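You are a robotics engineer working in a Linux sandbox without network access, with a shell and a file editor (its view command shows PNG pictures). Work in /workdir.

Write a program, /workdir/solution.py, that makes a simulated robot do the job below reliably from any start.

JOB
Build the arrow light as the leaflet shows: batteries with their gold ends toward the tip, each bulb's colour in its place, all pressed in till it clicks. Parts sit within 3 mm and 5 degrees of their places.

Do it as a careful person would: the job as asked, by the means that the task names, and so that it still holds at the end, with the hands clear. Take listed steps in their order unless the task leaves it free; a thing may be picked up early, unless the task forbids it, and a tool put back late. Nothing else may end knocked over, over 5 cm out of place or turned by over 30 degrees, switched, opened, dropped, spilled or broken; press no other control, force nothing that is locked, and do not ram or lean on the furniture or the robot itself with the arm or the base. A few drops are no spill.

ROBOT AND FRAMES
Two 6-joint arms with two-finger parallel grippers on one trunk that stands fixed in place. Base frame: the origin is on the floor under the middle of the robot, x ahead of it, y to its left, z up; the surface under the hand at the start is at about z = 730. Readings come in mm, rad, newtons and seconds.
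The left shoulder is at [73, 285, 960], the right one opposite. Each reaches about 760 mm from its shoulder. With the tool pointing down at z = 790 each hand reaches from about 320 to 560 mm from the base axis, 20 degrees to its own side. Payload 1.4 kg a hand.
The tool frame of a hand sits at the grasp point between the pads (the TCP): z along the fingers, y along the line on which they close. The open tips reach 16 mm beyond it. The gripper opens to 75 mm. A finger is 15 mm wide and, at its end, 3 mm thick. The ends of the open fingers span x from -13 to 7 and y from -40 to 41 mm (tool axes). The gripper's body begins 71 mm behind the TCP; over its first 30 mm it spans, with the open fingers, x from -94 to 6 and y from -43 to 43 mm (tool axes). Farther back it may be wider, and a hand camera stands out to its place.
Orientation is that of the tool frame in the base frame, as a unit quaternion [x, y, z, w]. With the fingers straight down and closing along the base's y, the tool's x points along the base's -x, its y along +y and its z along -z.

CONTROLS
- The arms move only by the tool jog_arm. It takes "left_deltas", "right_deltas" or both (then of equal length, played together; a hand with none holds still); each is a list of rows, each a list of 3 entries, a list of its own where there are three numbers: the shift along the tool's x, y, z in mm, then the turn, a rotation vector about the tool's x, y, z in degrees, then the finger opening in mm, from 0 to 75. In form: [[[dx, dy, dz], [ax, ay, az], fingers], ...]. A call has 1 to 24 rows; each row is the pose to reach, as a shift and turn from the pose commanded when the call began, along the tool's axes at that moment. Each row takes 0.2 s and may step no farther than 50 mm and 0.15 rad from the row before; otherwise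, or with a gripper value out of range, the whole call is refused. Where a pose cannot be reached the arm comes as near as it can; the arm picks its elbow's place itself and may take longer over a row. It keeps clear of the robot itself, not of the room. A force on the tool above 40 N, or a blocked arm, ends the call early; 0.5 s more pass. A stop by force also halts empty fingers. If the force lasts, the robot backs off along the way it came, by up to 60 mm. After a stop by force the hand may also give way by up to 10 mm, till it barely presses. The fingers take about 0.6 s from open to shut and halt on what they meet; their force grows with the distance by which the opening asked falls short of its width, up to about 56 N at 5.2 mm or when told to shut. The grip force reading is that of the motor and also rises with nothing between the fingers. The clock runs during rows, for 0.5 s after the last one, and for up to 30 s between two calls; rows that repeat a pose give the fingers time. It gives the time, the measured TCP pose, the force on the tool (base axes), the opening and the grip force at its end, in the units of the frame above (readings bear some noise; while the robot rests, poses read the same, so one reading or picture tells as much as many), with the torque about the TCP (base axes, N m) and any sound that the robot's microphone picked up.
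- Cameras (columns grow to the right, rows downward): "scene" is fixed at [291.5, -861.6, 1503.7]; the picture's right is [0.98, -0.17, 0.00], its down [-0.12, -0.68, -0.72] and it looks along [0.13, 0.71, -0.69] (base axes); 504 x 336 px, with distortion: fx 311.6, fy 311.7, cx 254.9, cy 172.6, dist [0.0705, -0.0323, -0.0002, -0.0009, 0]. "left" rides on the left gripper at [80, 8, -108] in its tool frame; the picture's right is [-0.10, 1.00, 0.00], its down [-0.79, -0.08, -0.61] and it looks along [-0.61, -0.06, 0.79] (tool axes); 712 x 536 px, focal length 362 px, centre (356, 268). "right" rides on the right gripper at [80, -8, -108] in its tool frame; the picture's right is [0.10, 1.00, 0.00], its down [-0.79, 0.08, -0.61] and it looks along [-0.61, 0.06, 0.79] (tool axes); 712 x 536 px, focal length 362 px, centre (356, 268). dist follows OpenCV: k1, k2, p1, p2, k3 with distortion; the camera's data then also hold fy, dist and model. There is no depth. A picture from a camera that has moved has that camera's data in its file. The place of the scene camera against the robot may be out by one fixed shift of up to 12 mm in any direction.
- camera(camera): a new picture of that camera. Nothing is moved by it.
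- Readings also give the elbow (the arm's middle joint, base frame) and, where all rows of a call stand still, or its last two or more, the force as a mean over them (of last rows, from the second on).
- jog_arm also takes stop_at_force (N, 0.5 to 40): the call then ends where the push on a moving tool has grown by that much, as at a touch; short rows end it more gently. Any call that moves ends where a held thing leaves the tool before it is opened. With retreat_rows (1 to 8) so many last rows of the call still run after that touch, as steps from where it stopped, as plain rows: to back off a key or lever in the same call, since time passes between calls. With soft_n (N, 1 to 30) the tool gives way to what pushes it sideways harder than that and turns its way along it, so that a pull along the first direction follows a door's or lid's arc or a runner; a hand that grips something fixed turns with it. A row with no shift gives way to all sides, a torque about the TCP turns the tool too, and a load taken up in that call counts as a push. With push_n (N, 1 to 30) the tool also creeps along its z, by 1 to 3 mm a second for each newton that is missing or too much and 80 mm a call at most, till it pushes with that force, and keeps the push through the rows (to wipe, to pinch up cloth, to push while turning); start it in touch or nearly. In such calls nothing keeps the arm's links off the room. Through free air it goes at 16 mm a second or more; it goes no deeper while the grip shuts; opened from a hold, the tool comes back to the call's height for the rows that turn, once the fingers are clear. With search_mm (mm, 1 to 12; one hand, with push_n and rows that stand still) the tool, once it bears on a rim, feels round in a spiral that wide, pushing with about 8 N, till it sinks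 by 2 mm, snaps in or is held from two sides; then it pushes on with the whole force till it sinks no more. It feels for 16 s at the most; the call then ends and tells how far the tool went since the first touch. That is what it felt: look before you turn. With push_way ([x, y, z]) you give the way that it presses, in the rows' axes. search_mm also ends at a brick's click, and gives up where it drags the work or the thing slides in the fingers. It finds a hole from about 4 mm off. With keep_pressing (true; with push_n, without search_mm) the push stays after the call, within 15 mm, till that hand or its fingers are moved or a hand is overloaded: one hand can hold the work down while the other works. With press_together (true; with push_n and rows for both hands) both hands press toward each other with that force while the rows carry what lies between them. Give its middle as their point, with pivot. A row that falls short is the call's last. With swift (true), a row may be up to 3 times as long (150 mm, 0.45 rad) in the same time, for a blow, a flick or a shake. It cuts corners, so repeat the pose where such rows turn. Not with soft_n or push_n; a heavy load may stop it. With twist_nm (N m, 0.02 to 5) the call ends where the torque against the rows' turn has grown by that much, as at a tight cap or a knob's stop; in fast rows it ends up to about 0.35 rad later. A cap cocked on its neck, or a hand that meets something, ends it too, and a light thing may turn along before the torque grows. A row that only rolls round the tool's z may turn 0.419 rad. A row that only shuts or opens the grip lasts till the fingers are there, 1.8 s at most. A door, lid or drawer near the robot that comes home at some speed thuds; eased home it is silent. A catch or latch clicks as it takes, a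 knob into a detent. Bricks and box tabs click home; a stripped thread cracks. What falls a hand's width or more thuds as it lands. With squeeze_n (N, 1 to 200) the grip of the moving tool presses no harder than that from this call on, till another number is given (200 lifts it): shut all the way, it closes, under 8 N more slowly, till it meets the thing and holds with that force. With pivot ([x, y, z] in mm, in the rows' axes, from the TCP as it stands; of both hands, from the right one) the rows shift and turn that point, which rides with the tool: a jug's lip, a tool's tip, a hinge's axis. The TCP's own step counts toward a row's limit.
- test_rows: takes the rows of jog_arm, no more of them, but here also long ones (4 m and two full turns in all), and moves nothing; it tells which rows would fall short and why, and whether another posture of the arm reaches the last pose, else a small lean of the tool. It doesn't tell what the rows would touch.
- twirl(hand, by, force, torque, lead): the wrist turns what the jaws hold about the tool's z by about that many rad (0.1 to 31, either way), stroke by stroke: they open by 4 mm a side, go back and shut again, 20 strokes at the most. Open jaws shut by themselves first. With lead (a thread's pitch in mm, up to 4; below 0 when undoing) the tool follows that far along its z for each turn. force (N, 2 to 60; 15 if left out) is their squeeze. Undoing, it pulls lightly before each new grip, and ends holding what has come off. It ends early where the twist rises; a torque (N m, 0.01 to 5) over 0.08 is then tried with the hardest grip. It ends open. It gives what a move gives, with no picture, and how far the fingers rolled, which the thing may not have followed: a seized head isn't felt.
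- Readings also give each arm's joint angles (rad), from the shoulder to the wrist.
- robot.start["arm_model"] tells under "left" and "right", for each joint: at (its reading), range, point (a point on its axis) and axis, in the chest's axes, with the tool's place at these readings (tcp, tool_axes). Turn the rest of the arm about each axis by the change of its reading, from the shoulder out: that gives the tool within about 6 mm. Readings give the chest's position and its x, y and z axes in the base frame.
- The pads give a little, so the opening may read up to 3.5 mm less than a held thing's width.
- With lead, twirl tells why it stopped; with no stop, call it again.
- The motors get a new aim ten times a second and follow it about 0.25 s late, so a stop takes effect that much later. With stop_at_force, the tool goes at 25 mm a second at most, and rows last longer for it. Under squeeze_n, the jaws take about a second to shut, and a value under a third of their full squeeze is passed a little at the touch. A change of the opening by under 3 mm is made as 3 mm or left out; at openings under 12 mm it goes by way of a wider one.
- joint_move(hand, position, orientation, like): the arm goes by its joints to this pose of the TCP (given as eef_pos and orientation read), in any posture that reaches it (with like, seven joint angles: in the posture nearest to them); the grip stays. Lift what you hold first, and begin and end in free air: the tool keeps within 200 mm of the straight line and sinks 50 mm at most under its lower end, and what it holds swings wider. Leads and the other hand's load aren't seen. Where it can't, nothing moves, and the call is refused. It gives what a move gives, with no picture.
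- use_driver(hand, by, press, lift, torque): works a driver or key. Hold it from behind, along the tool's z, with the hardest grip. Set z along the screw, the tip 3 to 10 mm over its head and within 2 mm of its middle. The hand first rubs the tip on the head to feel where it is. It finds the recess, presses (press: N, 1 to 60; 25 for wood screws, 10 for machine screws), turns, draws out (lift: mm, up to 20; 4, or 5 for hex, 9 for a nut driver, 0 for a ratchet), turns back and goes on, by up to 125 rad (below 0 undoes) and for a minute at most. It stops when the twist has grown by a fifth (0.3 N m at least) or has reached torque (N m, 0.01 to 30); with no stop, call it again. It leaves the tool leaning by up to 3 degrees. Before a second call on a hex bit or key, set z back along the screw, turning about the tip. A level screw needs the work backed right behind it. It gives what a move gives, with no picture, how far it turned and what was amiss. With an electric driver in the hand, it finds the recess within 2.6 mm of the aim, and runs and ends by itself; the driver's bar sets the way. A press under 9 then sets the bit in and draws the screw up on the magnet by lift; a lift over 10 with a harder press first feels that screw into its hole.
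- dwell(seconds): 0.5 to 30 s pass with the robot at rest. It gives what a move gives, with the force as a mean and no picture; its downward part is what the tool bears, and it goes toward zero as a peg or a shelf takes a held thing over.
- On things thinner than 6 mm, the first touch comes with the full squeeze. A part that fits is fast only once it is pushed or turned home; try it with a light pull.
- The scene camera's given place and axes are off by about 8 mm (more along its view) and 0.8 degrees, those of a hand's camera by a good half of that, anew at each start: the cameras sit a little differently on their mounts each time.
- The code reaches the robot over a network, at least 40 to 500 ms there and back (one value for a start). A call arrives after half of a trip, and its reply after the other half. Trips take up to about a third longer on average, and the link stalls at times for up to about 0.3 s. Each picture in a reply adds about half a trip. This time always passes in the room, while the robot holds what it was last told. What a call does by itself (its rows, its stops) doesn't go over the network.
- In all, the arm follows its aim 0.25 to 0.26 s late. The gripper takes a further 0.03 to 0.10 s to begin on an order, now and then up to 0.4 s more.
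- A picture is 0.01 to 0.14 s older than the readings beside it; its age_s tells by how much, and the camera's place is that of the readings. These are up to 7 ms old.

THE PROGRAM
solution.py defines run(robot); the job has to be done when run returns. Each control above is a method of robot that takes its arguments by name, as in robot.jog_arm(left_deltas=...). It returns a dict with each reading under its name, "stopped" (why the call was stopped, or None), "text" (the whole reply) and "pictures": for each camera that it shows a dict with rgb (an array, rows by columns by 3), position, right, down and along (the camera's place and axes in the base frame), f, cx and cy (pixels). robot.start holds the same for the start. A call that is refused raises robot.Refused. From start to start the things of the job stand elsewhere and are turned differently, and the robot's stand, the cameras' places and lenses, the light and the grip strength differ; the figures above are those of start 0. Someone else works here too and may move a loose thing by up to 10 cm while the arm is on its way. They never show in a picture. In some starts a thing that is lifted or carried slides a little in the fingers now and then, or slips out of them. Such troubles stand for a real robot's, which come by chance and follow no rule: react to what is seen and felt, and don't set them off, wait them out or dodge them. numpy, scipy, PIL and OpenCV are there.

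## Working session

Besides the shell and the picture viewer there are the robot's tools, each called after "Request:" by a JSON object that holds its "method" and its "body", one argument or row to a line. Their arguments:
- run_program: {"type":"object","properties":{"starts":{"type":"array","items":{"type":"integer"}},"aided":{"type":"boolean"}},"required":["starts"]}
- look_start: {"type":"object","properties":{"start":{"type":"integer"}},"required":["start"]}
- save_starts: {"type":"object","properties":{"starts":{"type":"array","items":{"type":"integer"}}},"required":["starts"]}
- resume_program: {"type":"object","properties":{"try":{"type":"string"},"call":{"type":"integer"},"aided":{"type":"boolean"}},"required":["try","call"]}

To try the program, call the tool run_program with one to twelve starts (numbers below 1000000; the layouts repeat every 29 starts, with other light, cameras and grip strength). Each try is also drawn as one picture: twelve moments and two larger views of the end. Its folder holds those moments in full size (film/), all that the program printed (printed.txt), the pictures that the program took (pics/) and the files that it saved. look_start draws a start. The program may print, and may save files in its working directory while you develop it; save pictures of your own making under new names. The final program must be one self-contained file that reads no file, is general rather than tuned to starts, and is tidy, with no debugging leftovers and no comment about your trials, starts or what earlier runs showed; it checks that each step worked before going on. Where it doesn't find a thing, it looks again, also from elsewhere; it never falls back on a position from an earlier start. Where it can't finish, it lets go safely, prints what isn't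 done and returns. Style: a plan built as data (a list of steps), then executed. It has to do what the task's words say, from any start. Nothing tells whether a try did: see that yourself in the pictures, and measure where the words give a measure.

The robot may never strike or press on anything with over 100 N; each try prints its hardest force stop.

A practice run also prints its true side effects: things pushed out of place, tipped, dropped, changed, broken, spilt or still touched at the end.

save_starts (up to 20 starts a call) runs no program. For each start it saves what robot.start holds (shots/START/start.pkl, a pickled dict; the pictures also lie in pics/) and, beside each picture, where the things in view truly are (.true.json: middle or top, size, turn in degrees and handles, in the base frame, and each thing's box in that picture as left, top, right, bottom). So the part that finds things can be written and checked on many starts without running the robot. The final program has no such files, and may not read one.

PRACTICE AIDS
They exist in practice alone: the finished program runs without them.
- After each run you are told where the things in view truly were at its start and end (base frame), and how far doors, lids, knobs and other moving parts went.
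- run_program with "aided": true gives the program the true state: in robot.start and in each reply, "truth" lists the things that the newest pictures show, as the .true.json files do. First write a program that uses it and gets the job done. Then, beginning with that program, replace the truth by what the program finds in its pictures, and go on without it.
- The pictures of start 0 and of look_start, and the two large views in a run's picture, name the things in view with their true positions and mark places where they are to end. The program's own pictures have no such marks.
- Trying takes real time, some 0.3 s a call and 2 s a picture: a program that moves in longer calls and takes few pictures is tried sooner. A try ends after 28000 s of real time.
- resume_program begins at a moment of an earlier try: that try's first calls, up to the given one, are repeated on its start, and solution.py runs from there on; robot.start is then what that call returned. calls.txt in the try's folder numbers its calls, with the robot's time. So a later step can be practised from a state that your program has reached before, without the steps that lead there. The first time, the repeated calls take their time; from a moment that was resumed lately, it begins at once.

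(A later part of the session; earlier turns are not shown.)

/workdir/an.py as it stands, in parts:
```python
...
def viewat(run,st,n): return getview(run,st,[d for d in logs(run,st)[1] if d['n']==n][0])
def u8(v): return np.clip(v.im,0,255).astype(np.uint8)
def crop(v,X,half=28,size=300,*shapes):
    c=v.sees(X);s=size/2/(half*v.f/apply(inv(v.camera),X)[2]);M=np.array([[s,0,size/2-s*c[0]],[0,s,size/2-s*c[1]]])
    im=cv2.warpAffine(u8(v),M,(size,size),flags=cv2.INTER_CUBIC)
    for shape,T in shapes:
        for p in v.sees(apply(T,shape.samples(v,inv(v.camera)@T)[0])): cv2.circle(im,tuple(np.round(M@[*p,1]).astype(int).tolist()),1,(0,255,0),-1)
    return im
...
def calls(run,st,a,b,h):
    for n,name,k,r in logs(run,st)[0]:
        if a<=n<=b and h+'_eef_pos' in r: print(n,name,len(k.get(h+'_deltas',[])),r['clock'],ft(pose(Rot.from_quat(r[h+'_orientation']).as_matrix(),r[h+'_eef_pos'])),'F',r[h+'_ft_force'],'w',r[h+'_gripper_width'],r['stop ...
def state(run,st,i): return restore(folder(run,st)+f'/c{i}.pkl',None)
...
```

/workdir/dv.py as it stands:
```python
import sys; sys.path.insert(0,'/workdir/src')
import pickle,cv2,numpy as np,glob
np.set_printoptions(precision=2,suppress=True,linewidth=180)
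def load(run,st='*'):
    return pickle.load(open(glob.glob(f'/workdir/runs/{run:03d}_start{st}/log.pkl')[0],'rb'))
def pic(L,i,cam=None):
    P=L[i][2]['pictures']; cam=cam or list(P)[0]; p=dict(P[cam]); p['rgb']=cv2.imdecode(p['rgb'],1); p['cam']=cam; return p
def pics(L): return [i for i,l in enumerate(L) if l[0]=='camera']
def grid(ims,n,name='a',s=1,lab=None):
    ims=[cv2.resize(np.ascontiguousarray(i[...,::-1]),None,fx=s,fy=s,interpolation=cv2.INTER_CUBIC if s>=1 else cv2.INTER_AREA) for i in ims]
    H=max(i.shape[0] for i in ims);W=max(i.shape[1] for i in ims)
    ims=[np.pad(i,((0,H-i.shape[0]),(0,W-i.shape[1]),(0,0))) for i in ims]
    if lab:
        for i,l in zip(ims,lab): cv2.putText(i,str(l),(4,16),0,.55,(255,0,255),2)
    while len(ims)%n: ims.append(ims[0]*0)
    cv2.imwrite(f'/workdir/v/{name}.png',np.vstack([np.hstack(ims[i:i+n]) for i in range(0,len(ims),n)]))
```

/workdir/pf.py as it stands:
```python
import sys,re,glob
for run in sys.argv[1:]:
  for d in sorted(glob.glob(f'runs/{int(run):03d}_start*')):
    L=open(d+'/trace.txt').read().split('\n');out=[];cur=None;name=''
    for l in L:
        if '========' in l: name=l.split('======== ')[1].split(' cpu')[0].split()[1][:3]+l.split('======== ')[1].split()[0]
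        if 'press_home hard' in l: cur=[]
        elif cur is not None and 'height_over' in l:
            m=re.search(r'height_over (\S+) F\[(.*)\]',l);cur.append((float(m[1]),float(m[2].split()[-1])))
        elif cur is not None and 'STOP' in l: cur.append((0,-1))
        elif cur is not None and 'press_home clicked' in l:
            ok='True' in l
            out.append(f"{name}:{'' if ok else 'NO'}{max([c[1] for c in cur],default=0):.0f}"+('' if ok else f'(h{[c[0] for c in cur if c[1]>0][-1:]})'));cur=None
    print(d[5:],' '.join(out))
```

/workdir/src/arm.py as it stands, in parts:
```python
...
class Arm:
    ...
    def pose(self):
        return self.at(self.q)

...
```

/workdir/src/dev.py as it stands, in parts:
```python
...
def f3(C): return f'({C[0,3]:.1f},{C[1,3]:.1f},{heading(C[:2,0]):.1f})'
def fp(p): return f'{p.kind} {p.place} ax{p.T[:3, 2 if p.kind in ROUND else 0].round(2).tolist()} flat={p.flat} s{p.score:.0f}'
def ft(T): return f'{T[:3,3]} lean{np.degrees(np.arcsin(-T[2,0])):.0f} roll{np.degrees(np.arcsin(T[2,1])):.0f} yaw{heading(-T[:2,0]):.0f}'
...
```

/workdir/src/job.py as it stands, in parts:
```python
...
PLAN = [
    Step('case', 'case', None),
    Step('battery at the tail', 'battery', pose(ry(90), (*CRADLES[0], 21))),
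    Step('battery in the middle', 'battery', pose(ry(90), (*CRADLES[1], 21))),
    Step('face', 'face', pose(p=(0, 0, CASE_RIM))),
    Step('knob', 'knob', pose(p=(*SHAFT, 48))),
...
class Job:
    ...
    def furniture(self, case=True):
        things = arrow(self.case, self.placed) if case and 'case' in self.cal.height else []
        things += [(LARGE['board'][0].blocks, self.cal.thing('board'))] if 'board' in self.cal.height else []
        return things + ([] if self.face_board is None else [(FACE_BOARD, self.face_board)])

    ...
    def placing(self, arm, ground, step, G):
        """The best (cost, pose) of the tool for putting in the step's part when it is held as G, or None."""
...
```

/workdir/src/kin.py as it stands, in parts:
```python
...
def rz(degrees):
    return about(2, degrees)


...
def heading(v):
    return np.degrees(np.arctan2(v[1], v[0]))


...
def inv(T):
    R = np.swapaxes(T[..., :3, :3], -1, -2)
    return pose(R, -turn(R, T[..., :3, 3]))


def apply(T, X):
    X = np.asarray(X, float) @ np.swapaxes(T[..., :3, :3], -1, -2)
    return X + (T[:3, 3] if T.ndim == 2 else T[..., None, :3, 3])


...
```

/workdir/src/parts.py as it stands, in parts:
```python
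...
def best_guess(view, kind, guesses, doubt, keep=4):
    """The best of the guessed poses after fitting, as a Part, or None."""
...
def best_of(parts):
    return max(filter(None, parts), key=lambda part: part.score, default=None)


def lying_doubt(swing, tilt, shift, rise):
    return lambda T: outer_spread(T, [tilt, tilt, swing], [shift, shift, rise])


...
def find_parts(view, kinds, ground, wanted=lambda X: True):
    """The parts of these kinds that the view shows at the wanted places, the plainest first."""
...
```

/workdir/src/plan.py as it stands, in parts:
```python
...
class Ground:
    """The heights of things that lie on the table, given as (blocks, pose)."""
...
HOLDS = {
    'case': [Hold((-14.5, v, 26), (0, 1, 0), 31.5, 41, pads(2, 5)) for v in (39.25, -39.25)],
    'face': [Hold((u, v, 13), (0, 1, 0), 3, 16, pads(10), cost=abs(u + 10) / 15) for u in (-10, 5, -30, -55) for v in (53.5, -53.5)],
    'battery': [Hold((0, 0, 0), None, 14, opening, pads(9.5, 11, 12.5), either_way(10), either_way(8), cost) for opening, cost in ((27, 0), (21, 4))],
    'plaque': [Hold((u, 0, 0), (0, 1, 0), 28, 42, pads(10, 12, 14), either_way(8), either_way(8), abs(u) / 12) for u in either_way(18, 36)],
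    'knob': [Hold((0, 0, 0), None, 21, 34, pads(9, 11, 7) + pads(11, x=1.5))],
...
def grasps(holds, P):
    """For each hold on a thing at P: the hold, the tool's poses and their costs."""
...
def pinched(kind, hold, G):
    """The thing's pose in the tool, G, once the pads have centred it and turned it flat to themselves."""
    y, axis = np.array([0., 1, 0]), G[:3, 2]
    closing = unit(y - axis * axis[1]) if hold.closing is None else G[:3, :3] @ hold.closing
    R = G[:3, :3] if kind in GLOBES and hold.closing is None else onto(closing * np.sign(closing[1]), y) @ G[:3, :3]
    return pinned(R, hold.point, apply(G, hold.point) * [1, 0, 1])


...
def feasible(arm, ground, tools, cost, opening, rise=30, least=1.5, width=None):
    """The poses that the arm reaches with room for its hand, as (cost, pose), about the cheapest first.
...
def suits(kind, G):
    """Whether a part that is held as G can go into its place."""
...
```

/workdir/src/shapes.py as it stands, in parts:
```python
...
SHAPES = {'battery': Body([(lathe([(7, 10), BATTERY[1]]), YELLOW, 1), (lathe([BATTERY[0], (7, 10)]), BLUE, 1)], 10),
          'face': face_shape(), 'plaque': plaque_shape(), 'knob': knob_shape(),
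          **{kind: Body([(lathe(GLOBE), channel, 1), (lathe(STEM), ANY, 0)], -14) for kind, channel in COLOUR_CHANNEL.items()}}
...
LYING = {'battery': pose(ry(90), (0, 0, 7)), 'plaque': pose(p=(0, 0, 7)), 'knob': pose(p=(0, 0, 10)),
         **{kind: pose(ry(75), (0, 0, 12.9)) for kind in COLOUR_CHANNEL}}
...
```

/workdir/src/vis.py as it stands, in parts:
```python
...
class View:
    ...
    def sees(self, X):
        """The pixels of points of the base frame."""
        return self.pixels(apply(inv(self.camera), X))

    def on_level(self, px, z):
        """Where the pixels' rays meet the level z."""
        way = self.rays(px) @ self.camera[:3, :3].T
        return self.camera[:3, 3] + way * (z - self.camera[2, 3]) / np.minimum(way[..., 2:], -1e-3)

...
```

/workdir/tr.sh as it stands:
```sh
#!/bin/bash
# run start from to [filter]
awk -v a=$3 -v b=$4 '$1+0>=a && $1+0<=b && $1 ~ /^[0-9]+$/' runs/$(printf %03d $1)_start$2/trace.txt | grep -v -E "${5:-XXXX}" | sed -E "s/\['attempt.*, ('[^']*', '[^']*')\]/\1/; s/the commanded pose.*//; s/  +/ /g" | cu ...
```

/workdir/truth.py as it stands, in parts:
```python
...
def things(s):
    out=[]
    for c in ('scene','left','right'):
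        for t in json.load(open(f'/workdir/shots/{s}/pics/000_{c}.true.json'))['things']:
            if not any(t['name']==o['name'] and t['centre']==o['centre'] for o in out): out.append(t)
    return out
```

```bash
cd /workdir; cat > t37.py <<'E'
exec(open('an.py').read())
calls(31,23,660,708,'right')
ims=[]
for n in (657,663,677,694,711,717):
    v=viewat(31,23,n); C=v.d['things']['case']; ims.append(crop(v,apply(C,[-64.5,33,55]),45,400))
grid(ims,3)
E
python3 t37.py
```

```text
660 jog_arm 8 1137.0 [347.    1.7 841.8] lean50 roll0 yaw41 F [0.4, 0.3, -1.8] w 32.2  
661 jog_arm 24 1142.5 [353.5   3.6 845.4] lean1 roll4 yaw-33 F [-3.1, -1.4, -0.5] w 12.2  
662 joint_move 0 1143.2 [353.    3.2 845.6] lean1 roll4 yaw-33 F [-1.7, -1.4, -1.2] w 12.2  
664 jog_arm 5 1145.5 [357.5   4.7 830.2] lean1 roll4 yaw-33 F [0.3, -0.1, 1.4] w 12.2  
665 jog_arm 5 1147.0 [355.5   3.7 823.8] lean1 roll4 yaw-33 F [0.2, 0.4, 4.7] w 12.2  
666 jog_arm 3 1148.2 [354.2   4.7 822.6] lean1 roll4 yaw-33 F [0.6, -0.2, 5.5] w 12.2  
667 jog_arm 3 1149.4 [355.2   3.5 821.4] lean1 roll4 yaw-33 F [-0.7, 1.2, 10.5] w 12.2  
668 jog_arm 3 1150.5 [356.    4.8 820.3] lean1 roll4 yaw-33 F [0.6, -1.0, 16.1] w 12.2  
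669 jog_arm 3 1151.7 [357.    5.6 818.6] lean1 roll4 yaw-33 F [0.6, -0.2, 20.5] w 12.2  
670 jog_arm 3 1152.9 [356.7   5.4 816.8] lean1 roll4 yaw-33 F [-0.9, -0.3, 23.9] w 12.2  
671 jog_arm 3 1154.0 [354.3   3.9 813.2] lean1 roll4 yaw-33 F [-0.9, 0.5, 27.4] w 12.2  
672 jog_arm 3 1155.2 [354.5   3.4 810.7] lean1 roll3 yaw-33 F [-0.8, -0.4, 31.6] w 12.0  
673 jog_arm 4 1156.6 [357.2   6.9 823.4] lean1 roll5 yaw-33 F [-1.0, -1.3, 8.3] w 12.0  
674 jog_arm 7 1158.5 [354.2   4.1 842.9] lean1 roll4 yaw-33 F [-0.2, -0.9, -1.8] w 12.2  
675 jog_arm 2 1159.6 [353.5   1.4 842.8] lean0 roll3 yaw-34 F [-0.2, 0.1, -2.1] w 12.2  
676 joint_move 0 1160.4 [353.7   1.5 843. ] lean0 roll3 yaw-34 F [0.7, -0.7, -1.6] w 12.2  
678 jog_arm 5 1162.6 [357.2   4.5 833.1] lean1 roll4 yaw-34 F [0.1, 0.2, 1.0] w 12.2  
679 jog_arm 3 1163.8 [357.5   3.8 834. ] lean1 roll4 yaw-34 F [0.0, 0.6, 0.9] w 12.2  
680 jog_arm 5 1165.3 [356.9   4.  825.1] lean1 roll5 yaw-34 F [0.3, -0.1, 1.2] w 12.2  
681 jog_arm 3 1166.5 [355.7   4.6 822.5] lean1 roll4 yaw-34 F [1.1, 0.4, 6.7] w 12.2  
682 jog_arm 3 1167.7 [356.    4.7 821.2] lean1 roll4 yaw-33 F [0.9, -0.2, 13.6] w 12.2  
683 jog_arm 3 1168.8 [357.1   5.4 819.9] lean1 roll5 yaw-33 F [0.3, -0.4, 14.7] w 12.2  
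684 jog_arm 3 1170.0 [357.6   6.3 818.7] lean1 roll5 yaw-33 F [0.8, -0.6, 19.4] w 12.2  
685 jog_arm 3 1171.2 [356.5   4.9 816.4] lean1 roll4 yaw-34 F [0.4, -0.5, 24.9] w 12.2  
686 jog_arm 3 1172.3 [356.1   4.9 815.4] lean1 roll4 yaw-34 F [0.8, -1.2, 29.3] w 12.2  
687 jog_arm 3 1173.5 [355.1   4.  811. ] lean1 roll4 yaw-34 F [0.7, -0.4, 32.2] w 12.2  
688 jog_arm 3 1174.7 [355.    3.8 809.8] lean1 roll4 yaw-33 F [0.0, -0.1, 34.9] w 12.2  
689 jog_arm 3 1175.8 [358.    7.3 822.1] lean1 roll5 yaw-33 F [-0.6, -1.8, 8.7] w 12.2 stopped in row 3 (right hand): the arm was blocked (hand on something outside); the commanded pose is now the measured one 
690 joint_move 0 1176.6 [357.3   7.7 824.5] lean1 roll5 yaw-33 F [-0.7, -1.3, 7.4] w 12.2  
691 jog_arm 7 1178.6 [353.8   4.8 844.4] lean0 roll5 yaw-33 F [-0.3, 0.0, -1.9] w 12.2  
692 jog_arm 2 1179.6 [354.9   1.7 847.5] lean1 roll4 yaw-34 F [-0.7, -1.0, -1.3] w 12.2  
693 joint_move 0 1180.3 [354.9   1.3 847.9] lean1 roll4 yaw-34 F [-0.2, 0.3, -1.2] w 12.2  
695 jog_arm 6 1182.7 [356.5   4.6 833.5] lean1 roll4 yaw-34 F [0.4, -0.2, 0.7] w 12.2  
696 jog_arm 3 1183.8 [358.1   2.8 834.1] lean1 roll4 yaw-34 F [-0.2, -0.6, -0.8] w 12.2  
697 jog_arm 5 1185.4 [357.5   3.7 825.1] lean1 roll5 yaw-34 F [0.4, 0.6, 1.6] w 12.2  
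698 jog_arm 3 1186.6 [355.6   4.4 822.7] lean1 roll4 yaw-33 F [-1.1, -0.4, 5.3] w 12.2  
699 jog_arm 3 1187.7 [355.9   4.  821.1] lean1 roll4 yaw-34 F [-0.4, -1.1, 12.1] w 12.2  
700 jog_arm 3 1188.9 [357.9   6.3 819.8] lean1 roll5 yaw-33 F [-0.6, 0.7, 16.4] w 12.2  
701 jog_arm 3 1190.1 [357.5   6.1 817.9] lean1 roll5 yaw-33 F [0.6, -0.4, 22.7] w 12.2  
702 jog_arm 3 1191.2 [356.5   5.  816.2] lean1 roll4 yaw-33 F [0.5, -0.4, 25.7] w 12.2  
703 jog_arm 3 1192.4 [356.1   4.3 814.2] lean1 roll4 yaw-34 F [0.0, -0.1, 28.7] w 12.2  
704 jog_arm 3 1193.6 [355.2   4.  810.7] lean1 roll4 yaw-34 F [0.3, 0.0, 30.5] w 12.2  
705 jog_arm 3 1194.7 [355.3   3.8 809.7] lean1 roll4 yaw-34 F [0.1, -1.3, 35.0] w 12.2  
706 jog_arm 3 1195.8 [358.6   6.9 822.5] lean1 roll5 yaw-33 F [-0.4, -1.9, 8.7] w 12.5 stopped in row 3 (right hand): the arm was blocked (hand on something outside); the commanded pose is now the measured one 
707 joint_move 0 1196.6 [357.8   7.4 824.5] lean1 roll5 yaw-33 F [0.3, -0.4, 5.7] w 12.2  
708 jog_arm 7 1198.6 [353.9   4.3 844.2] lean0 roll5 yaw-34 F [0.3, -0.1, -0.5] w 12.2  
```

View /workdir/v/a.png

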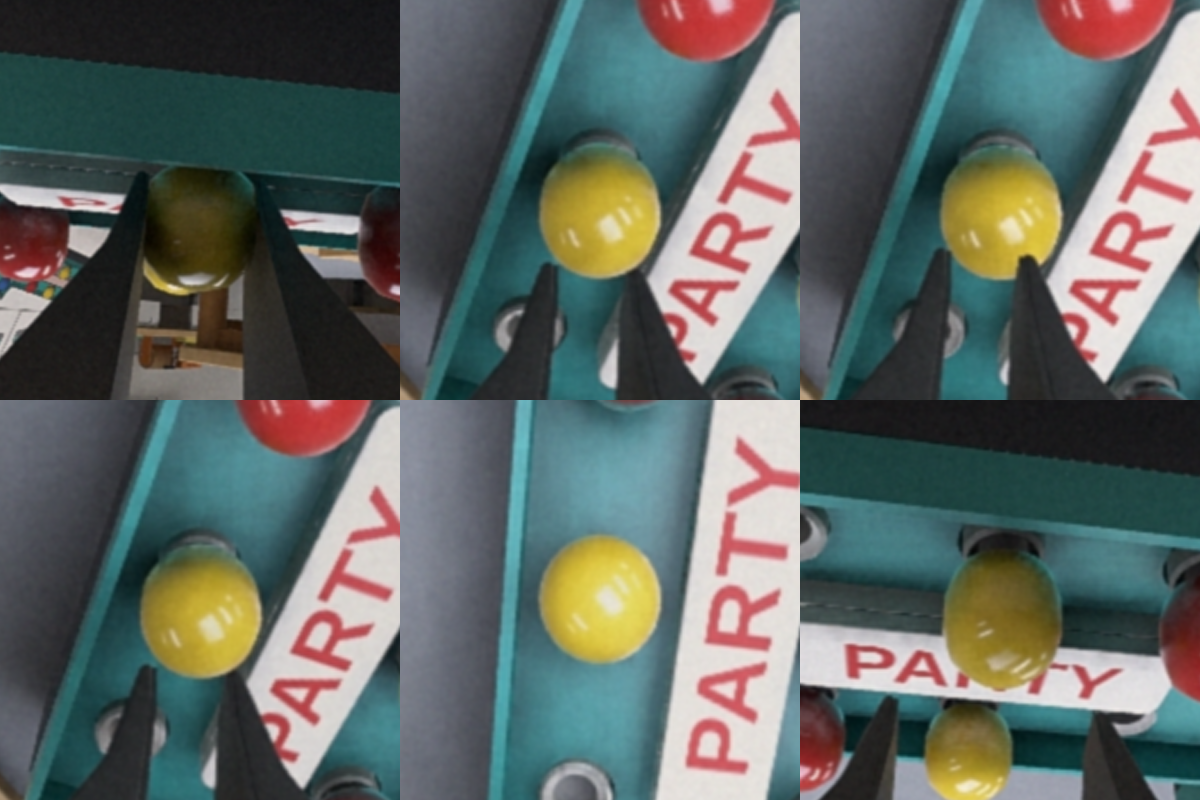

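```bash
cd /workdir; sed -i "s/    L=open(d/    import os\n    if not os.path.exists(d+'\/trace.txt'): continue\n    L=open(d/" pf.py; python3 pf.py 29 30 31
```

```text
029_start0 
029_start10 bat2:4
029_start12 bat1:NO24(h[7.1]) bat1:NO14(h[7.1]) bat1:NO23(h[7.3])
029_start17 bat1:6 bat2:10 kno4:14 pla5:22 red6:14 red8:22 yel9:13 yel10:14
029_start23 bat1:NO5(h[2.0]) bat1:NO32(h[-7.2]) bat1:NO31(h[-2.3]) bat2:13 kno4:NO32(h[2.6]) kno4:NO31(h[2.7]) kno4:NO31(h[3.1])
029_start7 
030_start12 bat1:4 bat2:5 kno4:14 pla5:13
031_start0 bat1:18 bat2:7 kno4:11 pla5:20
031_start10 bat1:9 bat2:4 kno4:21 pla5:13 red6:14 red7:12 red8:NO32(h[-2.9]) red8:21 yel9:NO30(h[-3.7]) yel9:23 yel10:NO31(h[-5.3]) yel10:22 yel11:11 blu12:13 blu13:16
031_start14 bat1:6 bat2:10 kno4:18 pla5:22 red6:14 red7:15 red8:NO34(h[-2.0]) red8:23 yel9:22 yel10:19 yel11:19 blu12:NO22(h[1.8]) blu12:15 blu13:20 blu14:15
031_start17 bat1:5 bat2:15 kno4:7 pla5:22 red6:14 red7:12 red8:19 yel9:14 yel10:19 yel11:13
031_start21 bat1:8
031_start23 bat1:10 bat2:4 kno4:17 pla5:22 red6:6 red7:NO32(h[-2.7]) red7:19 red8:NO29(h[-3.9]) red8:15 yel9:18 yel10:NO32(h[-2.9]) yel10:NO35(h[-4.6]) yel10:NO35(h[-4.7])
031_start6 bat1:8 bat2:6 kno4:11 pla5:18 red6:25 red7:16 red8:19 yel9:14 yel10:17 yel11:13 blu12:12 blu13:22
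031_start7 bat1:5 bat2:9 kno4:12 pla5:14 red6:7 red7:26 red8:26 yel9:12 yel10:NO32(h[0.9]) yel10:24 yel11:12 blu12:18
```

```bash
cd /workdir; cat > t37.py <<'E'
exec(open('an.py').read())
ims=[u8(viewat(31,21,n)) for n in (75,78,89,100)]
grid(ims,2)
calls(31,21,78,104,'right')
E
python3 t37.py; ./tr.sh 31 21 170 320 'reach|look|feel' | cut -c1-200
```

```text
79 jog_arm 4 184.7 [ 593.9 -338.1  784.4] lean-10 roll-0 yaw99 F [-2.1, -0.5, 0.7] w 27.0  
80 jog_arm 3 186.1 [ 588.4 -339.4  778.3] lean-10 roll1 yaw99 F [0.4, -0.4, 1.2] w 27.0  
81 jog_arm 4 187.5 [ 590.7 -339.1  789.8] lean-10 roll0 yaw99 F [3.1, -0.5, -0.1] w 27.0  
82 jog_arm 9 190.0 [ 588.2 -339.7  767. ] lean-10 roll1 yaw99 F [-6.4, -0.6, 4.7] w 27.0  
83 jog_arm 9 192.6 [ 586.8 -340.6  798.5] lean-10 roll2 yaw99 F [-0.9, 0.6, -1.6] w 27.0  
84 jog_arm 8 194.9 [ 593.8 -356.   876.3] lean-15 roll-19 yaw78 F [4.6, 0.4, -0.5] w 27.0  
85 joint_move 0 195.8 [ 594.6 -355.2  876.5] lean-15 roll-19 yaw78 F [3.7, 0.0, 0.8] w 27.0  
87 jog_arm 10 201.0 [ 639.  -378.5  792.5] lean-37 roll2 yaw110 F [-1.7, -0.2, 1.2] w 27.0  
88 joint_move 0 201.9 [ 641.  -378.6  793.3] lean-38 roll1 yaw110 F [0.3, -0.4, 0.4] w 27.0  
90 jog_arm 4 204.0 [ 640.6 -382.6  776. ] lean-38 roll1 yaw109 F [-3.6, -1.1, 1.4] w 27.0  
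91 jog_arm 3 205.3 [ 643.3 -379.1  778. ] lean-38 roll0 yaw109 F [-0.3, -0.6, -1.1] w 27.0  
92 jog_arm 3 206.6 [ 642.3 -382.2  777.3] lean-38 roll1 yaw109 F [1.9, 0.7, -1.2] w 27.0  
93 jog_arm 7 208.7 [ 645.7 -381.   774. ] lean-39 roll-0 yaw108 F [-2.0, -0.4, 3.9] w 27.0  
94 jog_arm 8 211.0 [ 641.2 -383.1  802.7] lean-39 roll1 yaw109 F [-0.2, 0.8, -1.5] w 27.0  
95 jog_arm 9 213.5 [ 569.3 -308.   835.4] lean-15 roll-9 yaw85 F [4.2, 0.7, -0.5] w 27.0  
96 joint_move 0 214.4 [ 569.6 -307.3  835.1] lean-15 roll-9 yaw85 F [1.7, 1.2, -0.6] w 27.0  
98 jog_arm 9 218.8 [ 582.  -343.2  803.2] lean5 roll-8 yaw100 F [-0.2, 0.7, 0.2] w 27.0  
99 joint_move 0 219.8 [ 582.8 -343.7  802.5] lean5 roll-8 yaw100 F [-0.5, 0.1, -0.1] w 27.0  
101 jog_arm 5 222.3 [ 586.8 -342.8  783.3] lean5 roll-8 yaw100 F [-2.9, 0.0, -0.2] w 27.0  
102 jog_arm 8 224.6 [ 587.8 -342.6  763.8] lean5 roll-8 yaw100 F [-3.8, 0.6, 3.1] w 27.0  
103 jog_arm 4 226.1 [ 589.5 -342.4  757.3] lean5 roll-8 yaw100 F [-3.6, -0.8, 4.1] w 27.2  
104 jog_arm 4 227.8 [ 591.6 -342.2  757.8] lean5 roll-9 yaw100 F [-3.7, -0.7, 3.0] w 21.5  
 170 363 # heard: snap
 172 367 press_home clicked True
 175 369 shows True err[-1. -0.3 0. ]
 175 369 ======== 2 battery in the middle cpu 49
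 178 374 inspect battery [ 588.9 -341.2 748.7] ax[-0.14, 0.95, 0.3] flat=False s45 err[-1.1 -1.2 -1.3]
 181 378 close_on right battery [ 588.5 -341.2 749.5] ax[-0.13, 0.94, 0.32] flat=False s45 err[-1.5 -1.2 -0.5] tool [ 587.4 -344.3 760.2] lean5 roll-8 yaw98 cost 7.2 hold (0, 
 184 384 height_over 7.4 F[-1.4 0.6 5. ]
 184 384 FAILED the fingers did not get down round the battery 'new:2358', 'close_on:1823'
 184 384 recover held False width 27.0
 188 390 inspect battery [ 588.8 -341.1 749. ] ax[-0.14, 0.94, 0.3] flat=False s45 err[-1.2 -1.1 -1. ]
 191 395 close_on right battery [ 588.5 -341.1 749.4] ax[-0.13, 0.94, 0.32] flat=False s45 err[-1.5 -1.1 -0.6] tool [ 587.4 -344.3 760.1] lean5 roll-8 yaw98 cost 7.2 hold (0, 
 195 402 height_over 7.0 F[-5.5 0.5 4. ]
 195 402 FAILED the fingers did not get down round the battery 'new:2358', 'close_on:1823'
 195 402 recover held False width 27.0
 199 408 inspect battery [ 588.6 -341.2 750. ] ax[-0.15, 0.94, 0.3] flat=False s47 err[-2.4 -1.2 0. ]
 202 412 close_on right battery [ 588.7 -341.9 750.2] ax[-0.13, 0.95, 0.3] flat=False s47 err[-2.3 -1.9 0.2] tool [ 587.5 -346.2 762. ] lean10 roll-8 yaw98 cost 7.8 hold (0, 0
 208 423 height_over -0.9 F[-1.8 0.2 -1. ]
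 209 424 FAILED the battery is not in the fingers 'close_on:1828', 'check_grip:1840'
 209 424 recover held True width 20.8
 209 424 drop_it 
 214 431 inspect battery [ 588.8 -341.2 749.6] ax[-0.15, 0.94, 0.3] flat=False s45 err[-1.2 -1.2 -0.4]
 217 436 close_on right battery [ 588.5 -341.9 750.3] ax[-0.13, 0.95, 0.3] flat=False s45 err[-1.5 -1.9 0.3] tool [ 587.4 -345. 761. ] lean5 roll-8 yaw98 cost 7.2 hold (0, 0, 
 219 441 height_over 1.6 F[-0.9 -0.2 1.1]
 220 443 FAILED the battery is not in the fingers 'close_on:1828', 'check_grip:1840'
 220 443 recover held True width 21.0
 220 443 drop_it 
 225 451 inspect battery [ 588.8 -341.4 748.6] ax[-0.16, 0.94, 0.3] flat=False s44 err[-1.2 -0.4 -1.4]
 228 456 close_on right battery [ 588.3 -339.3 748.8] ax[-0.13, 0.97, 0.18] flat=False s44 err[-1.7 1.7 -1.2] tool [ 587.4 -345.6 759.7] lean20 roll-8 yaw98 cost 8.4 hold (0, 
 232 463 height_over 1.0 F[-0.8 -0.5 1.8]
 233 465 FAILED the battery is not in the fingers 'close_on:1828', 'check_grip:1840'
 233 465 recover held True width 21.2
 233 465 drop_it 
 238 473 inspect battery [ 588.8 -341.5 748.8] ax[-0.16, 0.95, 0.28] flat=False s49 err[-1.2 -0.5 -1.2]
 241 478 close_on right battery [ 588.2 -339.2 748.7] ax[-0.13, 0.98, 0.18] flat=False s49 err[-1.8 1.8 -1.3] tool [ 587.3 -345.4 759.7] lean20 roll-8 yaw98 cost 8.4 hold (0, 
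 245 485 height_over 1.3 F[-1.6 0.7 1.1]
 246 487 FAILED the battery is not in the fingers 'close_on:1828', 'check_grip:1840'
 246 487 recover held True width 21.2
 246 487 drop_it 
 251 495 inspect battery [ 588.5 -341.6 749. ] ax[-0.14, 0.95, 0.29] flat=False s47 err[-0.5 -0.6 -1. ]
 254 500 close_on right battery [ 588.2 -342.2 749.7] ax[-0.12, 0.96, 0.27] flat=False s47 err[-0.8 -1.2 -0.3] tool [ 587.2 -348.5 760.7] lean20 roll-8 yaw97 cost 8.3 hold (0,
 257 506 height_over -0.1 F[-4.7 0. 1.4]
 258 508 FAILED the battery is not in the fingers 'close_on:1828', 'check_grip:1840'
 258 508 recover held True width 21.0
 258 508 drop_it 
 263 516 inspect battery [ 588.4 -341.6 749.7] ax[-0.13, 0.95, 0.29] flat=False s48 err[-0.6 -0.6 -0.3]
 266 521 close_on right battery [ 588.2 -342.5 750.3] ax[-0.12, 0.95, 0.28] flat=False s48 err[-0.8 -1.5 0.3] tool [ 587. -346.8 762.2] lean10 roll-8 yaw97 cost 7.7 hold (0, 0
 272 531 height_over 1.1 F[ 3.7 0.1 -1.3]
 273 532 FAILED the battery is not in the fingers 'close_on:1828', 'check_grip:1840'
 273 532 recover held True width 20.8
 273 532 drop_it 
 278 540 inspect battery [ 588.2 -341.9 750.1] ax[-0.12, 0.95, 0.3] flat=False s48 err[-0.8 -0.9 0.1]
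 281 545 close_on right battery [ 588.1 -342.7 750.1] ax[-0.1, 0.96, 0.28] flat=False s48 err[-0.9 -1.7 0.1] tool [ 586.7 -347. 761.9] lean10 roll-8 yaw96 cost 7.6 hold (0, 0,
 287 555 height_over -1.3 F[-3.8 -0.6 1.9]
 288 556 FAILED the battery is not in the fingers 'close_on:1828', 'check_grip:1840'
 288 556 recover held True width 21.2
 288 556 drop_it 
 293 564 inspect battery [ 588.4 -341.8 749.1] ax[-0.12, 0.95, 0.3] flat=False s46 err[-0.6 -0.8 -0.9]
 296 569 close_on right battery [ 588.1 -343.2 750.6] ax[-0.1, 0.96, 0.27] flat=False s46 err[-0.9 -2.2 0.6] tool [ 586.8 -347.5 762.4] lean10 roll-8 yaw96 cost 8.0 hold (0, 0
 299 575 height_over -1.2 F[-1.2 -0.1 2. ]
 300 576 FAILED the battery is not in the fingers 'close_on:1828', 'check_grip:1840'
 300 576 recover held True width 20.8
 300 576 drop_it 
```

View /workdir/v/a.png

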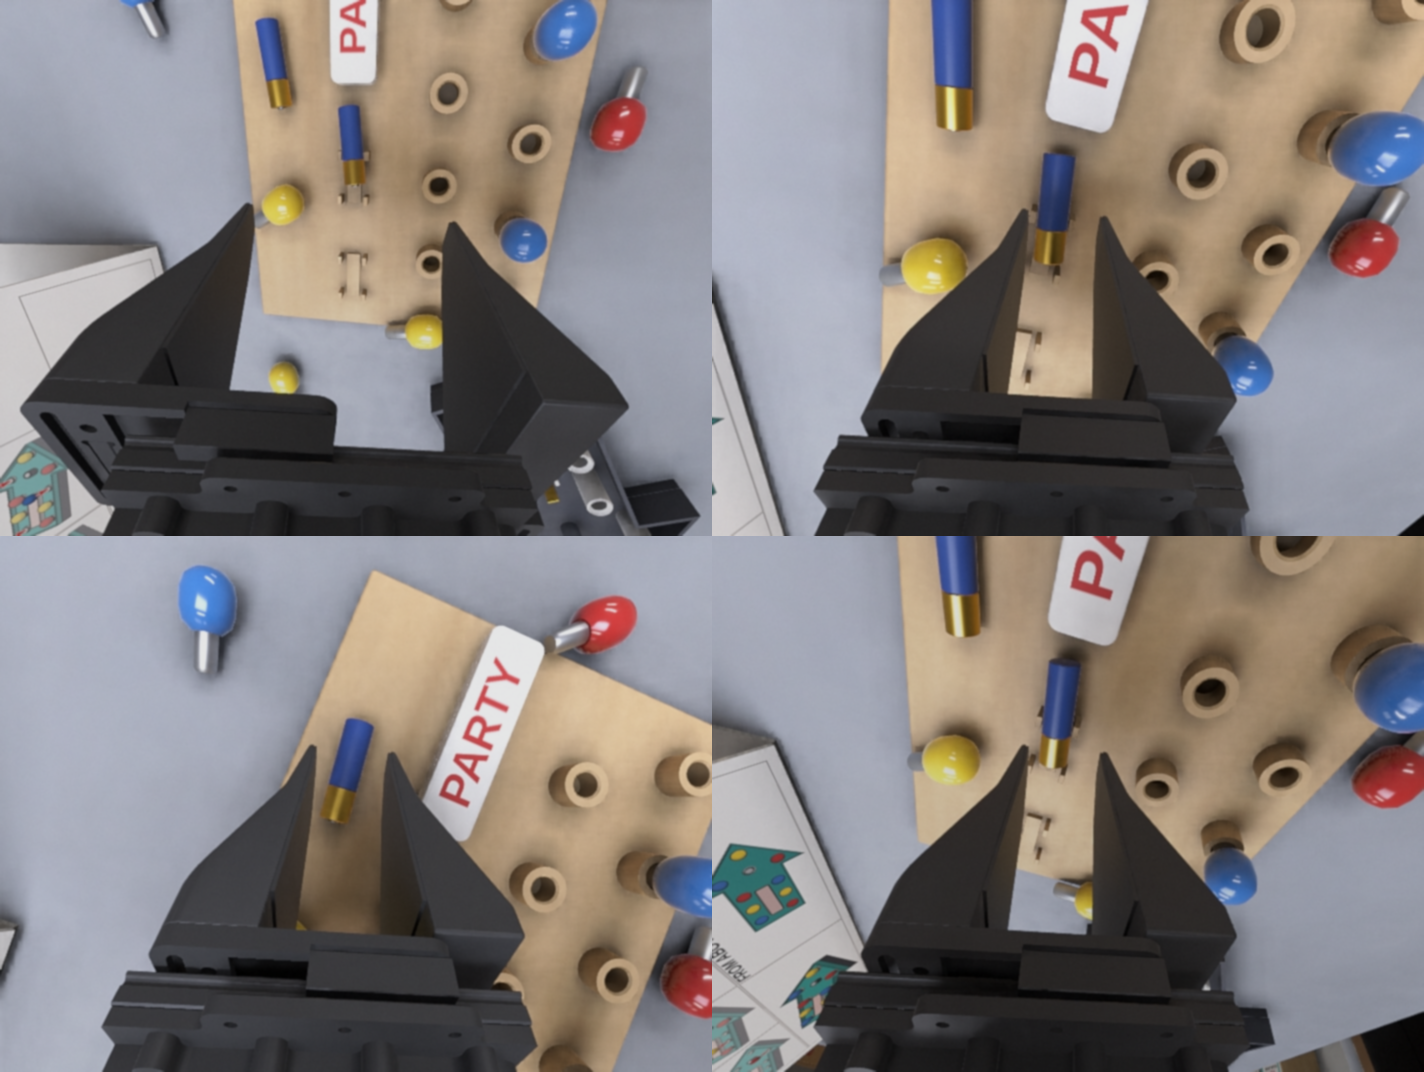

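```bash
cd /workdir; ./tr.sh 31 10 60 200 'reach|look|height_over' | cut -c1-200 | head -70; cat truth.py; cat mk.py; cat t11.py; cat ed.py
```

```text
 62 144 ======== 1 battery at the tail cpu 43
 65 150 inspect battery [ 565.3 -403.2 745.6] ax[-1.0, -0.03, 0.0] flat=True s38 err[ 2.3 0.8 -0.4]
 69 160 close_on right battery [ 567. -404. 745.4] ax[-1.0, -0.03, 0.01] flat=True s38 err[ 4. -0. -0.6] tool [ 564.2 -403.1 756.2] lean5 roll0 yaw-18 cost 5.5 hold (0, 0, 0) 
 76 173 close_on width 13.2 G [-3.3 0. 11.4] z[1.0, -0.0, -0.09] x[0.09, -0.0, 1.0]
 77 173 feel w13.2 [-0.4 -0.2 11.8] z[0.99, -0.0, -0.17] x[0.17, -0.0, 0.99] err[2.7 0.2 1.6]
 77 173 set_aside 
 80 179 feel w13.2 [ 0.3 -0.2 11.4] z[0.98, 0.0, -0.17] x[0.17, -0.0, 0.98] err[-0.3 1.4 2.1]
 85 188 set_aside battery [ 310. -290. 737.] ax[-0.17, -0.98, 0.0] flat=False s1000
 88 192 inspect battery [ 309.6 -292.2 733.1] ax[-0.2, -0.97, 0.11] flat=False s41 err[ 0.6 0.8 -3.9]
 91 197 close_on right battery [ 310. -288.8 734.5] ax[-0.18, -0.98, 0.06] flat=False s41 err[ 1. 4.2 -2.5] tool [ 309.6 -290.8 747. ] lean0 roll0 yaw80 cost 2.8 hold (0, 0, 0
 95 206 close_on width 13.2 G [-2.2 0. 13.6] z[1.0, -0.0, -0.07] x[0.07, 0.02, 1.0]
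 96 206 feel w13.2 [ 1. 0. 12.4] z[0.99, -0.0, -0.14] x[0.14, 0.02, 0.99] err[0. 1.7 1.3]
 96 206 set_aside 
 99 209 feel w13.2 [ 1.2 0. 12. ] z[0.99, -0.01, -0.16] x[0.16, 0.02, 0.99] err[ 0.1 0.1 -0.3]
 103 217 set_aside battery [ 310. -290. 737.] ax[-0.17, -0.98, 0.0] flat=False s1000
 106 221 inspect battery [ 309.1 -290.7 733.2] ax[-0.19, -0.98, 0.11] flat=False s42 err[ 0.1 1.3 -3.8]
 109 226 close_on right battery [ 309.8 -288. 734.7] ax[-0.17, -0.98, 0.06] flat=False s42 err[ 0.8 4. -2.3] tool [ 309.4 -290. 747.2] lean0 roll0 yaw80 cost 2.7 hold (0, 0, 0
 113 234 close_on width 13.2 G [-1.4 0. 13.6] z[1.0, 0.0, -0.06] x[0.06, -0.04, 1.0]
 114 234 feel w13.2 [ 0.2 0. 12. ] z[0.99, -0.01, -0.14] x[0.14, -0.04, 0.99] err[0.1 0.1 1.1]
 114 234 set_aside 
 117 238 feel w13.2 [ 0.3 0.1 11.9] z[0.99, -0.01, -0.15] x[0.15, -0.05, 0.99] err[ 0.5 0.9 -0. ]
 121 246 set_aside battery [ 310. -290. 737.] ax[-0.17, -0.98, 0.0] flat=False s1000
 124 249 inspect battery [ 309. -290.5 732.9] ax[-0.2, -0.97, 0.1] flat=False s42 err[-0. 1.5 -4.1]
 127 256 close_on right battery [ 309.4 -288.1 735.1] ax[-0.19, -0.98, 0.07] flat=False s42 err[ 0.4 3.9 -1.9] tool [ 310. -285.2 748.1] lean0 roll0 yaw79 cost 5.7 hold (0, 0,
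 131 264 close_on width 13.2 G [ 2.1 -0. 13.3] z[1.0, -0.0, -0.07] x[0.07, 0.02, 1.0]
 132 264 feel w13.2 [ 4.1 -0.1 10.9] z[0.98, -0.01, -0.18] x[0.18, 0.02, 0.98] err[-0.4 0.9 3. ]
 132 264 set_aside 
 135 267 feel w13.2 [ 4.4 -0.3 10.5] z[0.98, -0.01, -0.19] x[0.19, 0.01, 0.98] err[ 0.5 -0.3 1.4]
 139 275 set_aside battery [ 310. -290. 737.] ax[-0.17, -0.98, 0.0] flat=False s1000
 142 279 inspect battery [ 308.3 -289.6 733.5] ax[-0.19, -0.98, 0.12] flat=False s42 err[-0.7 1.4 -3.5]
 145 284 close_on right battery [ 309.6 -286.9 734.6] ax[-0.17, -0.98, 0.06] flat=False s42 err[ 0.6 4.1 -2.4] tool [ 309.3 -288.8 747.1] lean0 roll0 yaw80 cost 2.4 hold (0, 0
 149 292 close_on width 13.2 G [-2.6 -0. 13.6] z[1.0, -0.0, -0.06] x[0.06, -0.04, 1.0]
 150 292 feel w13.2 [-2.1 0.1 12.8] z[1.0, -0.01, -0.07] x[0.07, -0.04, 1.0] err[-0.4 2.2 0.8]
 150 292 set_aside 
 154 300 feel w13.2 [-2. 0.2 12.3] z[1.0, -0.01, -0.05] x[0.05, -0.04, 1.0] err[ 1.6 -3.1 -0.3]
 159 310 set_aside battery [ 310. -290. 737.] ax[-0.17, 0.98, 0.0] flat=False s1000
 159 310 FAILED the battery does not lie right ['attempt:2255', 'fetch:2099']
 159 310 recover held False width 21.1
 163 315 inspect battery [ 309.7 -288.8 736.3] ax[-0.18, 0.98, 0.1] flat=False s40 err[ 0.7 -1.8 -0.7]
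 168 329 close_on right battery [ 309.2 -285.1 736.4] ax[-0.18, 0.98, 0.1] flat=False s40 err[ 0.2 1.9 -0.6] tool [ 309.6 -287. 747.4] lean0 roll0 yaw101 cost 2.5 hold (0, 0, 
 172 337 close_on width 13.2 G [-1.6 -0. 11.2] z[-0.99, -0.0, -0.1] x[-0.1, 0.0, 0.99]
 173 337 feel w13.2 [-5. -0. 12.1] z[-1.0, -0.0, -0.0] x[-0.0, -0.0, 1.0] err[-0.1 1.7 0.6]
 177 346 feel w13.2 [-4.6 0.1 11.1] z[-1.0, -0.0, -0.01] x[-0.01, -0.0, 1.0] err[-0.7 0.5 -1.3]
 177 346 lower [304.3 98.3 768.1] lean-0 roll0 yaw-48
 178 350 lower h6.8 off[-0.8 0.1] F[ 0.9 -1.3 6. ] search False
 179 350 feel w13.2 [-4.3 0. 10.7] z[-1.0, 0.01, -0.0] x[-0.0, -0.0, 1.0] err[-0.9 0.7 -1.2]
 179 350 miss [-0.1 0.5 5.8] turn [0.4 0.3 1.3]
 179 350 lower [304.6 98.4 767.7] lean-0 roll0 yaw-49
 181 354 lower h2.1 off[ 0.8 -1.6] F[-0.2 -2. 4.8] search False
 182 354 feel w13.2 [-4.1 -0. 10.4] z[-1.0, 0.0, 0.0] x[0.0, -0.0, 1.0] err[-0.3 0.3 -1.1]
 182 354 miss [-0.3 -0.1 0.9] turn [ 0.5 0.5 -0.4]
 185 360 press_home hard False
 188 362 shows True err[-0.9 0.3 -7. ]
 193 370 # heard: snap
 195 373 press_home clicked True
 198 376 shows True err[-1.1 -0.1 0. ]
 198 376 ======== 2 battery in the middle cpu 59
import json,glob
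def things(s):
    out=[]
    for c in ('scene','left','right'):
        for t in json.load(open(f'/workdir/shots/{s}/pics/000_{c}.true.json'))['things']:
            if not any(t['name']==o['name'] and t['centre']==o['centre'] for o in out): out.append(t)
    return out
import sys,os
exec(''.join(open(f'/workdir/src/{n}.py').read()+'\n' for n in ('kin','vis','shapes','cal','arm','see','parts','plan','job') if os.path.exists(f'/workdir/src/{n}.py')))
from dv import *
def draw(v,shape,T,im=None,s=2,col=(255,0,0)):
    if im is None: im=cv2.resize(np.clip(v.im,0,255).astype(np.uint8),None,fx=s,fy=s,interpolation=cv2.INTER_CUBIC)
    P=shape.samples(v,T)[0]
    for p in v.pixels(apply(T,P)): cv2.circle(im,tuple(np.round((p+.5)*s-.5).astype(int).tolist()),1,col,-1)
    return im
def rough_mask(v):
    m=np.ones(v.mask.shape,np.uint8)
    cv2.fillPoly(m,[np.array([[250,215],[275,240],[280,400],[445,400],[430,200],[470,200],[680,400],[712,536],[0,536],[60,400]])],0); v.mask=m>0
def shapefit(make,g,views,Ts,rounds=(5,4,3,2,2,2),fix=()):
    # joint fit of shape parameters and poses; make(g) must keep the number of rows
    names=[k for k in g if k not in fix]
    for reach in rounds:
        S=make(g); D=[]
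        for k in names:
            h=dict(g);h[k]+=.01;D.append((make(h).rows[:,:3]-S.rows[:,:3])/.01)
        D=np.array(D);n=len(names);N=n+6*len(views);H=np.eye(N)*1e-2;b=np.zeros(N);rs=[]
        for i,(v,T) in enumerate(zip(views,Ts)):
            P,normal,signed,ch=S.samples(v,T);idx=[np.argmin(np.abs(S.rows[:,:3]-p).sum(1)) for p in P]
            X=apply(T,P);off,st=v.edges(v.pixels(X),normal,signed,ch,reach)
            grad=np.c_[normal,-(normal*X[:,:2]).sum(1)/X[:,2]]*(v.f/X[:,2:])@T[:3,:3]
            J=np.zeros((len(P),N));J[:,:n]=np.einsum('knj,nj->nk',D[:,idx],grad);J[:,n+6*i:n+6*i+6]=np.c_[np.cross(P,grad),grad]
            w=np.minimum(st/12,1)/(1+(off/(.3*reach))**2)**2
            H+=(J.T*w)@J;b+=(J.T*w)@off;rs.append(off[st>0])
        x=np.linalg.solve(H,b)*1.2
        for k,d in zip(names,x): g[k]+=d
        Ts=[nudge(T,x[n+6*i:n+6*i+6]) for i,T in enumerate(Ts)]
    print('mad',[round(float(np.median(np.abs(r))),2) for r in rs]);print({k:round(float(x),2) for k,x in g.items()})
    return g,Ts

def tool_of(r,h): return pose(Rot.from_quat(r[h+'_orientation']).as_matrix(),r[h+'_eef_pos'])
def cam_of(p): return pose(Rot.from_matrix(np.array([p['right'],p['down'],p['along']]).T).as_matrix(),p['position'])
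def qpic(L,i):
    h=L[i][1]['camera'];G=inv(tool_of(L[0][2],h))@cam_of(L[0][2]['pictures'][h]);return ik(h,cam_of(L[i][2]['pictures'][h])@inv(G))
TN={'case':'arrow light case','face':'teal arrow face','board':'bulb board'}
def shot(L,i):
    h=L[i][1]['camera'];j=max(k for k in range(i) if h+'_gripper_width' in L[k][2]);return pic(L,i),qpic(L,i),L[j][2][h+'_gripper_width']
PAL={'red':(255,0,0),'yellow':(255,255,0),'blue':(0,160,255),'navy':(0,0,200),'gold':(255,128,0),'teal':(0,200,160),'wood':(160,130,90),'dark':(0,0,0),'white':(255,255,255)}
def classmap(v):
    o=np.full(v.im.shape,110,np.uint8)
    for c in PAL: o[v.colour(c)]=PAL[c]
    return o
def u8(v): return np.clip(v.im,0,255).astype(np.uint8)
exec(open('mk.py').read())
from truth import things
import time
from multiprocessing import Pool
class R:
    class Refused(Exception): pass
def mock(s):
    r=R();r.start=pickle.load(open(f'shots/{s}/start.pkl','rb'));j=Job(r);rng=np.random.default_rng(s)
    for t in things(s):
        n=t['name'];T=pose(rz(t.get('yaw',0)),t['centre'])
        if 'light case' in n: j.cal.place('case',raised(T,TABLE-T[2,3]))
        elif 'face board' in n: j.face_board=raised(T,TABLE-T[2,3])
        elif 'board' in n: j.cal.place('board',raised(T,TABLE-T[2,3]))
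        elif 'teal' in n: j.loose.append(Part('face',raised(T,-9),500))
        elif 'plaq' in n: j.loose.append(Part('plaque',T,50))
        elif 'knob' in n: j.loose.append(Part('knob',T,50))
        elif 'batt' in n: j.loose.append(Part('battery',pose(rz(rng.uniform(0,360))@ry(90),T[:3,3]),50))
        elif 'push-in' in n:
            P=pose(np.eye(3) if T[2,3]>758 else rz(rng.uniform(0,360))@ry(75),T[:3,3]);j.loose.append(Part(n.split()[0],nudge(P,[0,0,0,0,0,9]),50));j.loose[-1].flat=True
    return j
def f3(C): return f'({C[0,3]:.0f},{C[1,3]:.0f},{heading(C[:2,0]):.0f})'
class V: found={'case'}
def job(s):
    t0=time.process_time();j=mock(s);out=f'{s} n{len(j.loose)} t{time.process_time()-t0:.0f} {f3(j.case)}'
    j.find_case=lambda:None;j.look=lambda:V
    for a in j.arms.values(): a.travel=lambda T:None
    def close_on(part,g): j.held=Held(part,g.hold,inv(g.tool)@part.T);j.log.append(j.arm.hand[0])
    j.close_on=close_on;j.log=[]
    def bring(tool): j.log.append(f3(tool@j.held.G))
    j.bring=bring;j.put_down=lambda t:setattr(j,'held',None)
    try: j.place_case()
    except Failed as e: out+=' FAIL '+str(e)
    out+=' '+' '.join(j.log)+f' awk {j.awkwardness(j.case[None])[0]:.0f} t{time.process_time()-t0:.0f}'
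    return out,j.case
if __name__=='__main__':
    cv2.setNumThreads(1);O=[]
    for o in Pool(2).imap(job,range(29)): print(o[0],flush=True);O.append(o[1])
    pickle.dump(O,open('work.pkl','wb'))
def sub(f,a,b,n=1):
    f='/workdir/src/'+f+'.py';s=open(f).read(); assert s.count(a)>=1,(f,a); assert n==0 or s.count(a)==n,(f,a,s.count(a)); open(f,'w').write(s.replace(a,b))
def cut(f,a,b,new):
    f='/workdir/src/'+f+'.py';s=open(f).read(); assert s.count(a)==1,(f,a,s.count(a)); i=s.index(a); j=s.index(b,i+1); open(f,'w').write(s[:i]+new+s[j:])
```

```bash
cd /workdir; cat > t38.py <<'E'
exec(open('an.py').read())
j=state(31,10,1);arm=j.arms['right'];step=PLAN[1];print(f3(j.case))
v=viewat(31,10,88);g=Ground(j.furniture())
p=best_of(find_parts(v,['battery'],g,lambda X:np.linalg.norm(X[:2]-[310,-290])<40));print(fp(p))
T=pose(rz(heading(p.T[:3,2]))@LYING['battery'][:3,:3],v.on_level(v.sees(p.place),737));a=best_guess(v,'battery',[T],lying_doubt(8,.7,5,1.2));print(fp(a))
ground=j.ground()
for P in (p.T,a.T):
  for hold,tools,costs in grasps(HOLDS['battery'],P):
    f=suits('battery',inv(tools)@P);F=list(itertools.islice(feasible(arm,ground,tools[f],costs[f],hold.opening,45),12))
    print(f.sum(),[(round(c,1),ft(t)[-22:],bool(j.placing(arm,ground,step,pinched('battery',hold,inv(t)@P)))) for c,t in F])
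grid([crop(v,p.place,40,400,(SHAPES['battery'],p.T)),crop(v,p.place,40,400,(SHAPES['battery'],a.T))],2)
E
python3 t38.py
python3 - <<'E'
import sys; sys.path.insert(0,'/workdir')
from truth import things
for s in range(29):
    T=things(s);L=[t for t in T if 'leaflet' in t['name'] or 'instruction' in t['name']]
    print(s,[(t['centre'],t.get('size'),t.get('yaw')) for t in L],[(t['name'][:8],t['centre']) for t in T if t['centre'][0]>665 and t['centre'][1]>-260 and t not in L])
E
```

```text
(368.9,21.9,-48.1)
battery [ 309.59 -292.2   733.12] ax[-0.2, -0.97, 0.11] flat=False s41
battery [ 309.31 -293.    735.42] ax[-0.19, -0.98, -0.0] flat=False s31
72 []
72 []
90 [(np.float64(1.9), '2] lean0 roll0 yaw-101', True), (np.float64(1.9), '.92] lean0 roll0 yaw79', True), (np.float64(1.9), '04] lean-5 roll0 yaw79', True), (np.float64(1.9), '] lean-5 roll0 yaw-101', True), (np.float64(1.9), '.7 ] lean5 roll0 yaw79', True), (np.float64(2.0), ' ] lean5 roll0 yaw-101', True), (np.float64(2.0), '8] lean-10 roll0 yaw79', True), (np.float64(2.0), ' lean-10 roll0 yaw-101', True), (np.float64(2.0), '38] lean10 roll0 yaw79', True), (np.float64(2.2), '] lean10 roll0 yaw-101', True)]
90 [(np.float64(5.9), '2] lean0 roll0 yaw-101', True), (np.float64(5.9), '.92] lean0 roll0 yaw79', True), (np.float64(5.9), '04] lean-5 roll0 yaw79', True), (np.float64(5.9), '] lean-5 roll0 yaw-101', True), (np.float64(5.9), '.7 ] lean5 roll0 yaw79', True), (np.float64(6.0), ' ] lean5 roll0 yaw-101', True), (np.float64(6.0), '8] lean-10 roll0 yaw79', True), (np.float64(6.0), ' lean-10 roll0 yaw-101', True), (np.float64(6.0), '38] lean10 roll0 yaw79', True), (np.float64(6.2), '] lean10 roll0 yaw-101', True)]
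0 [] []
1 [] []
2 [] []
3 [] []
4 [] []
5 [] []
6 [] []
7 [] []
8 [] []
9 [] []
10 [] []
11 [] []
12 [] []
13 [] []
14 [] [('yellow p', [722.0, -217.0, 743.0])]
15 [] []
16 [] []
17 [] []
18 [] []
19 [] []
20 [] []
21 [] []
22 [] []
23 [] []
24 [] []
25 [] []
26 [] []
27 [] []
28 [] []
```

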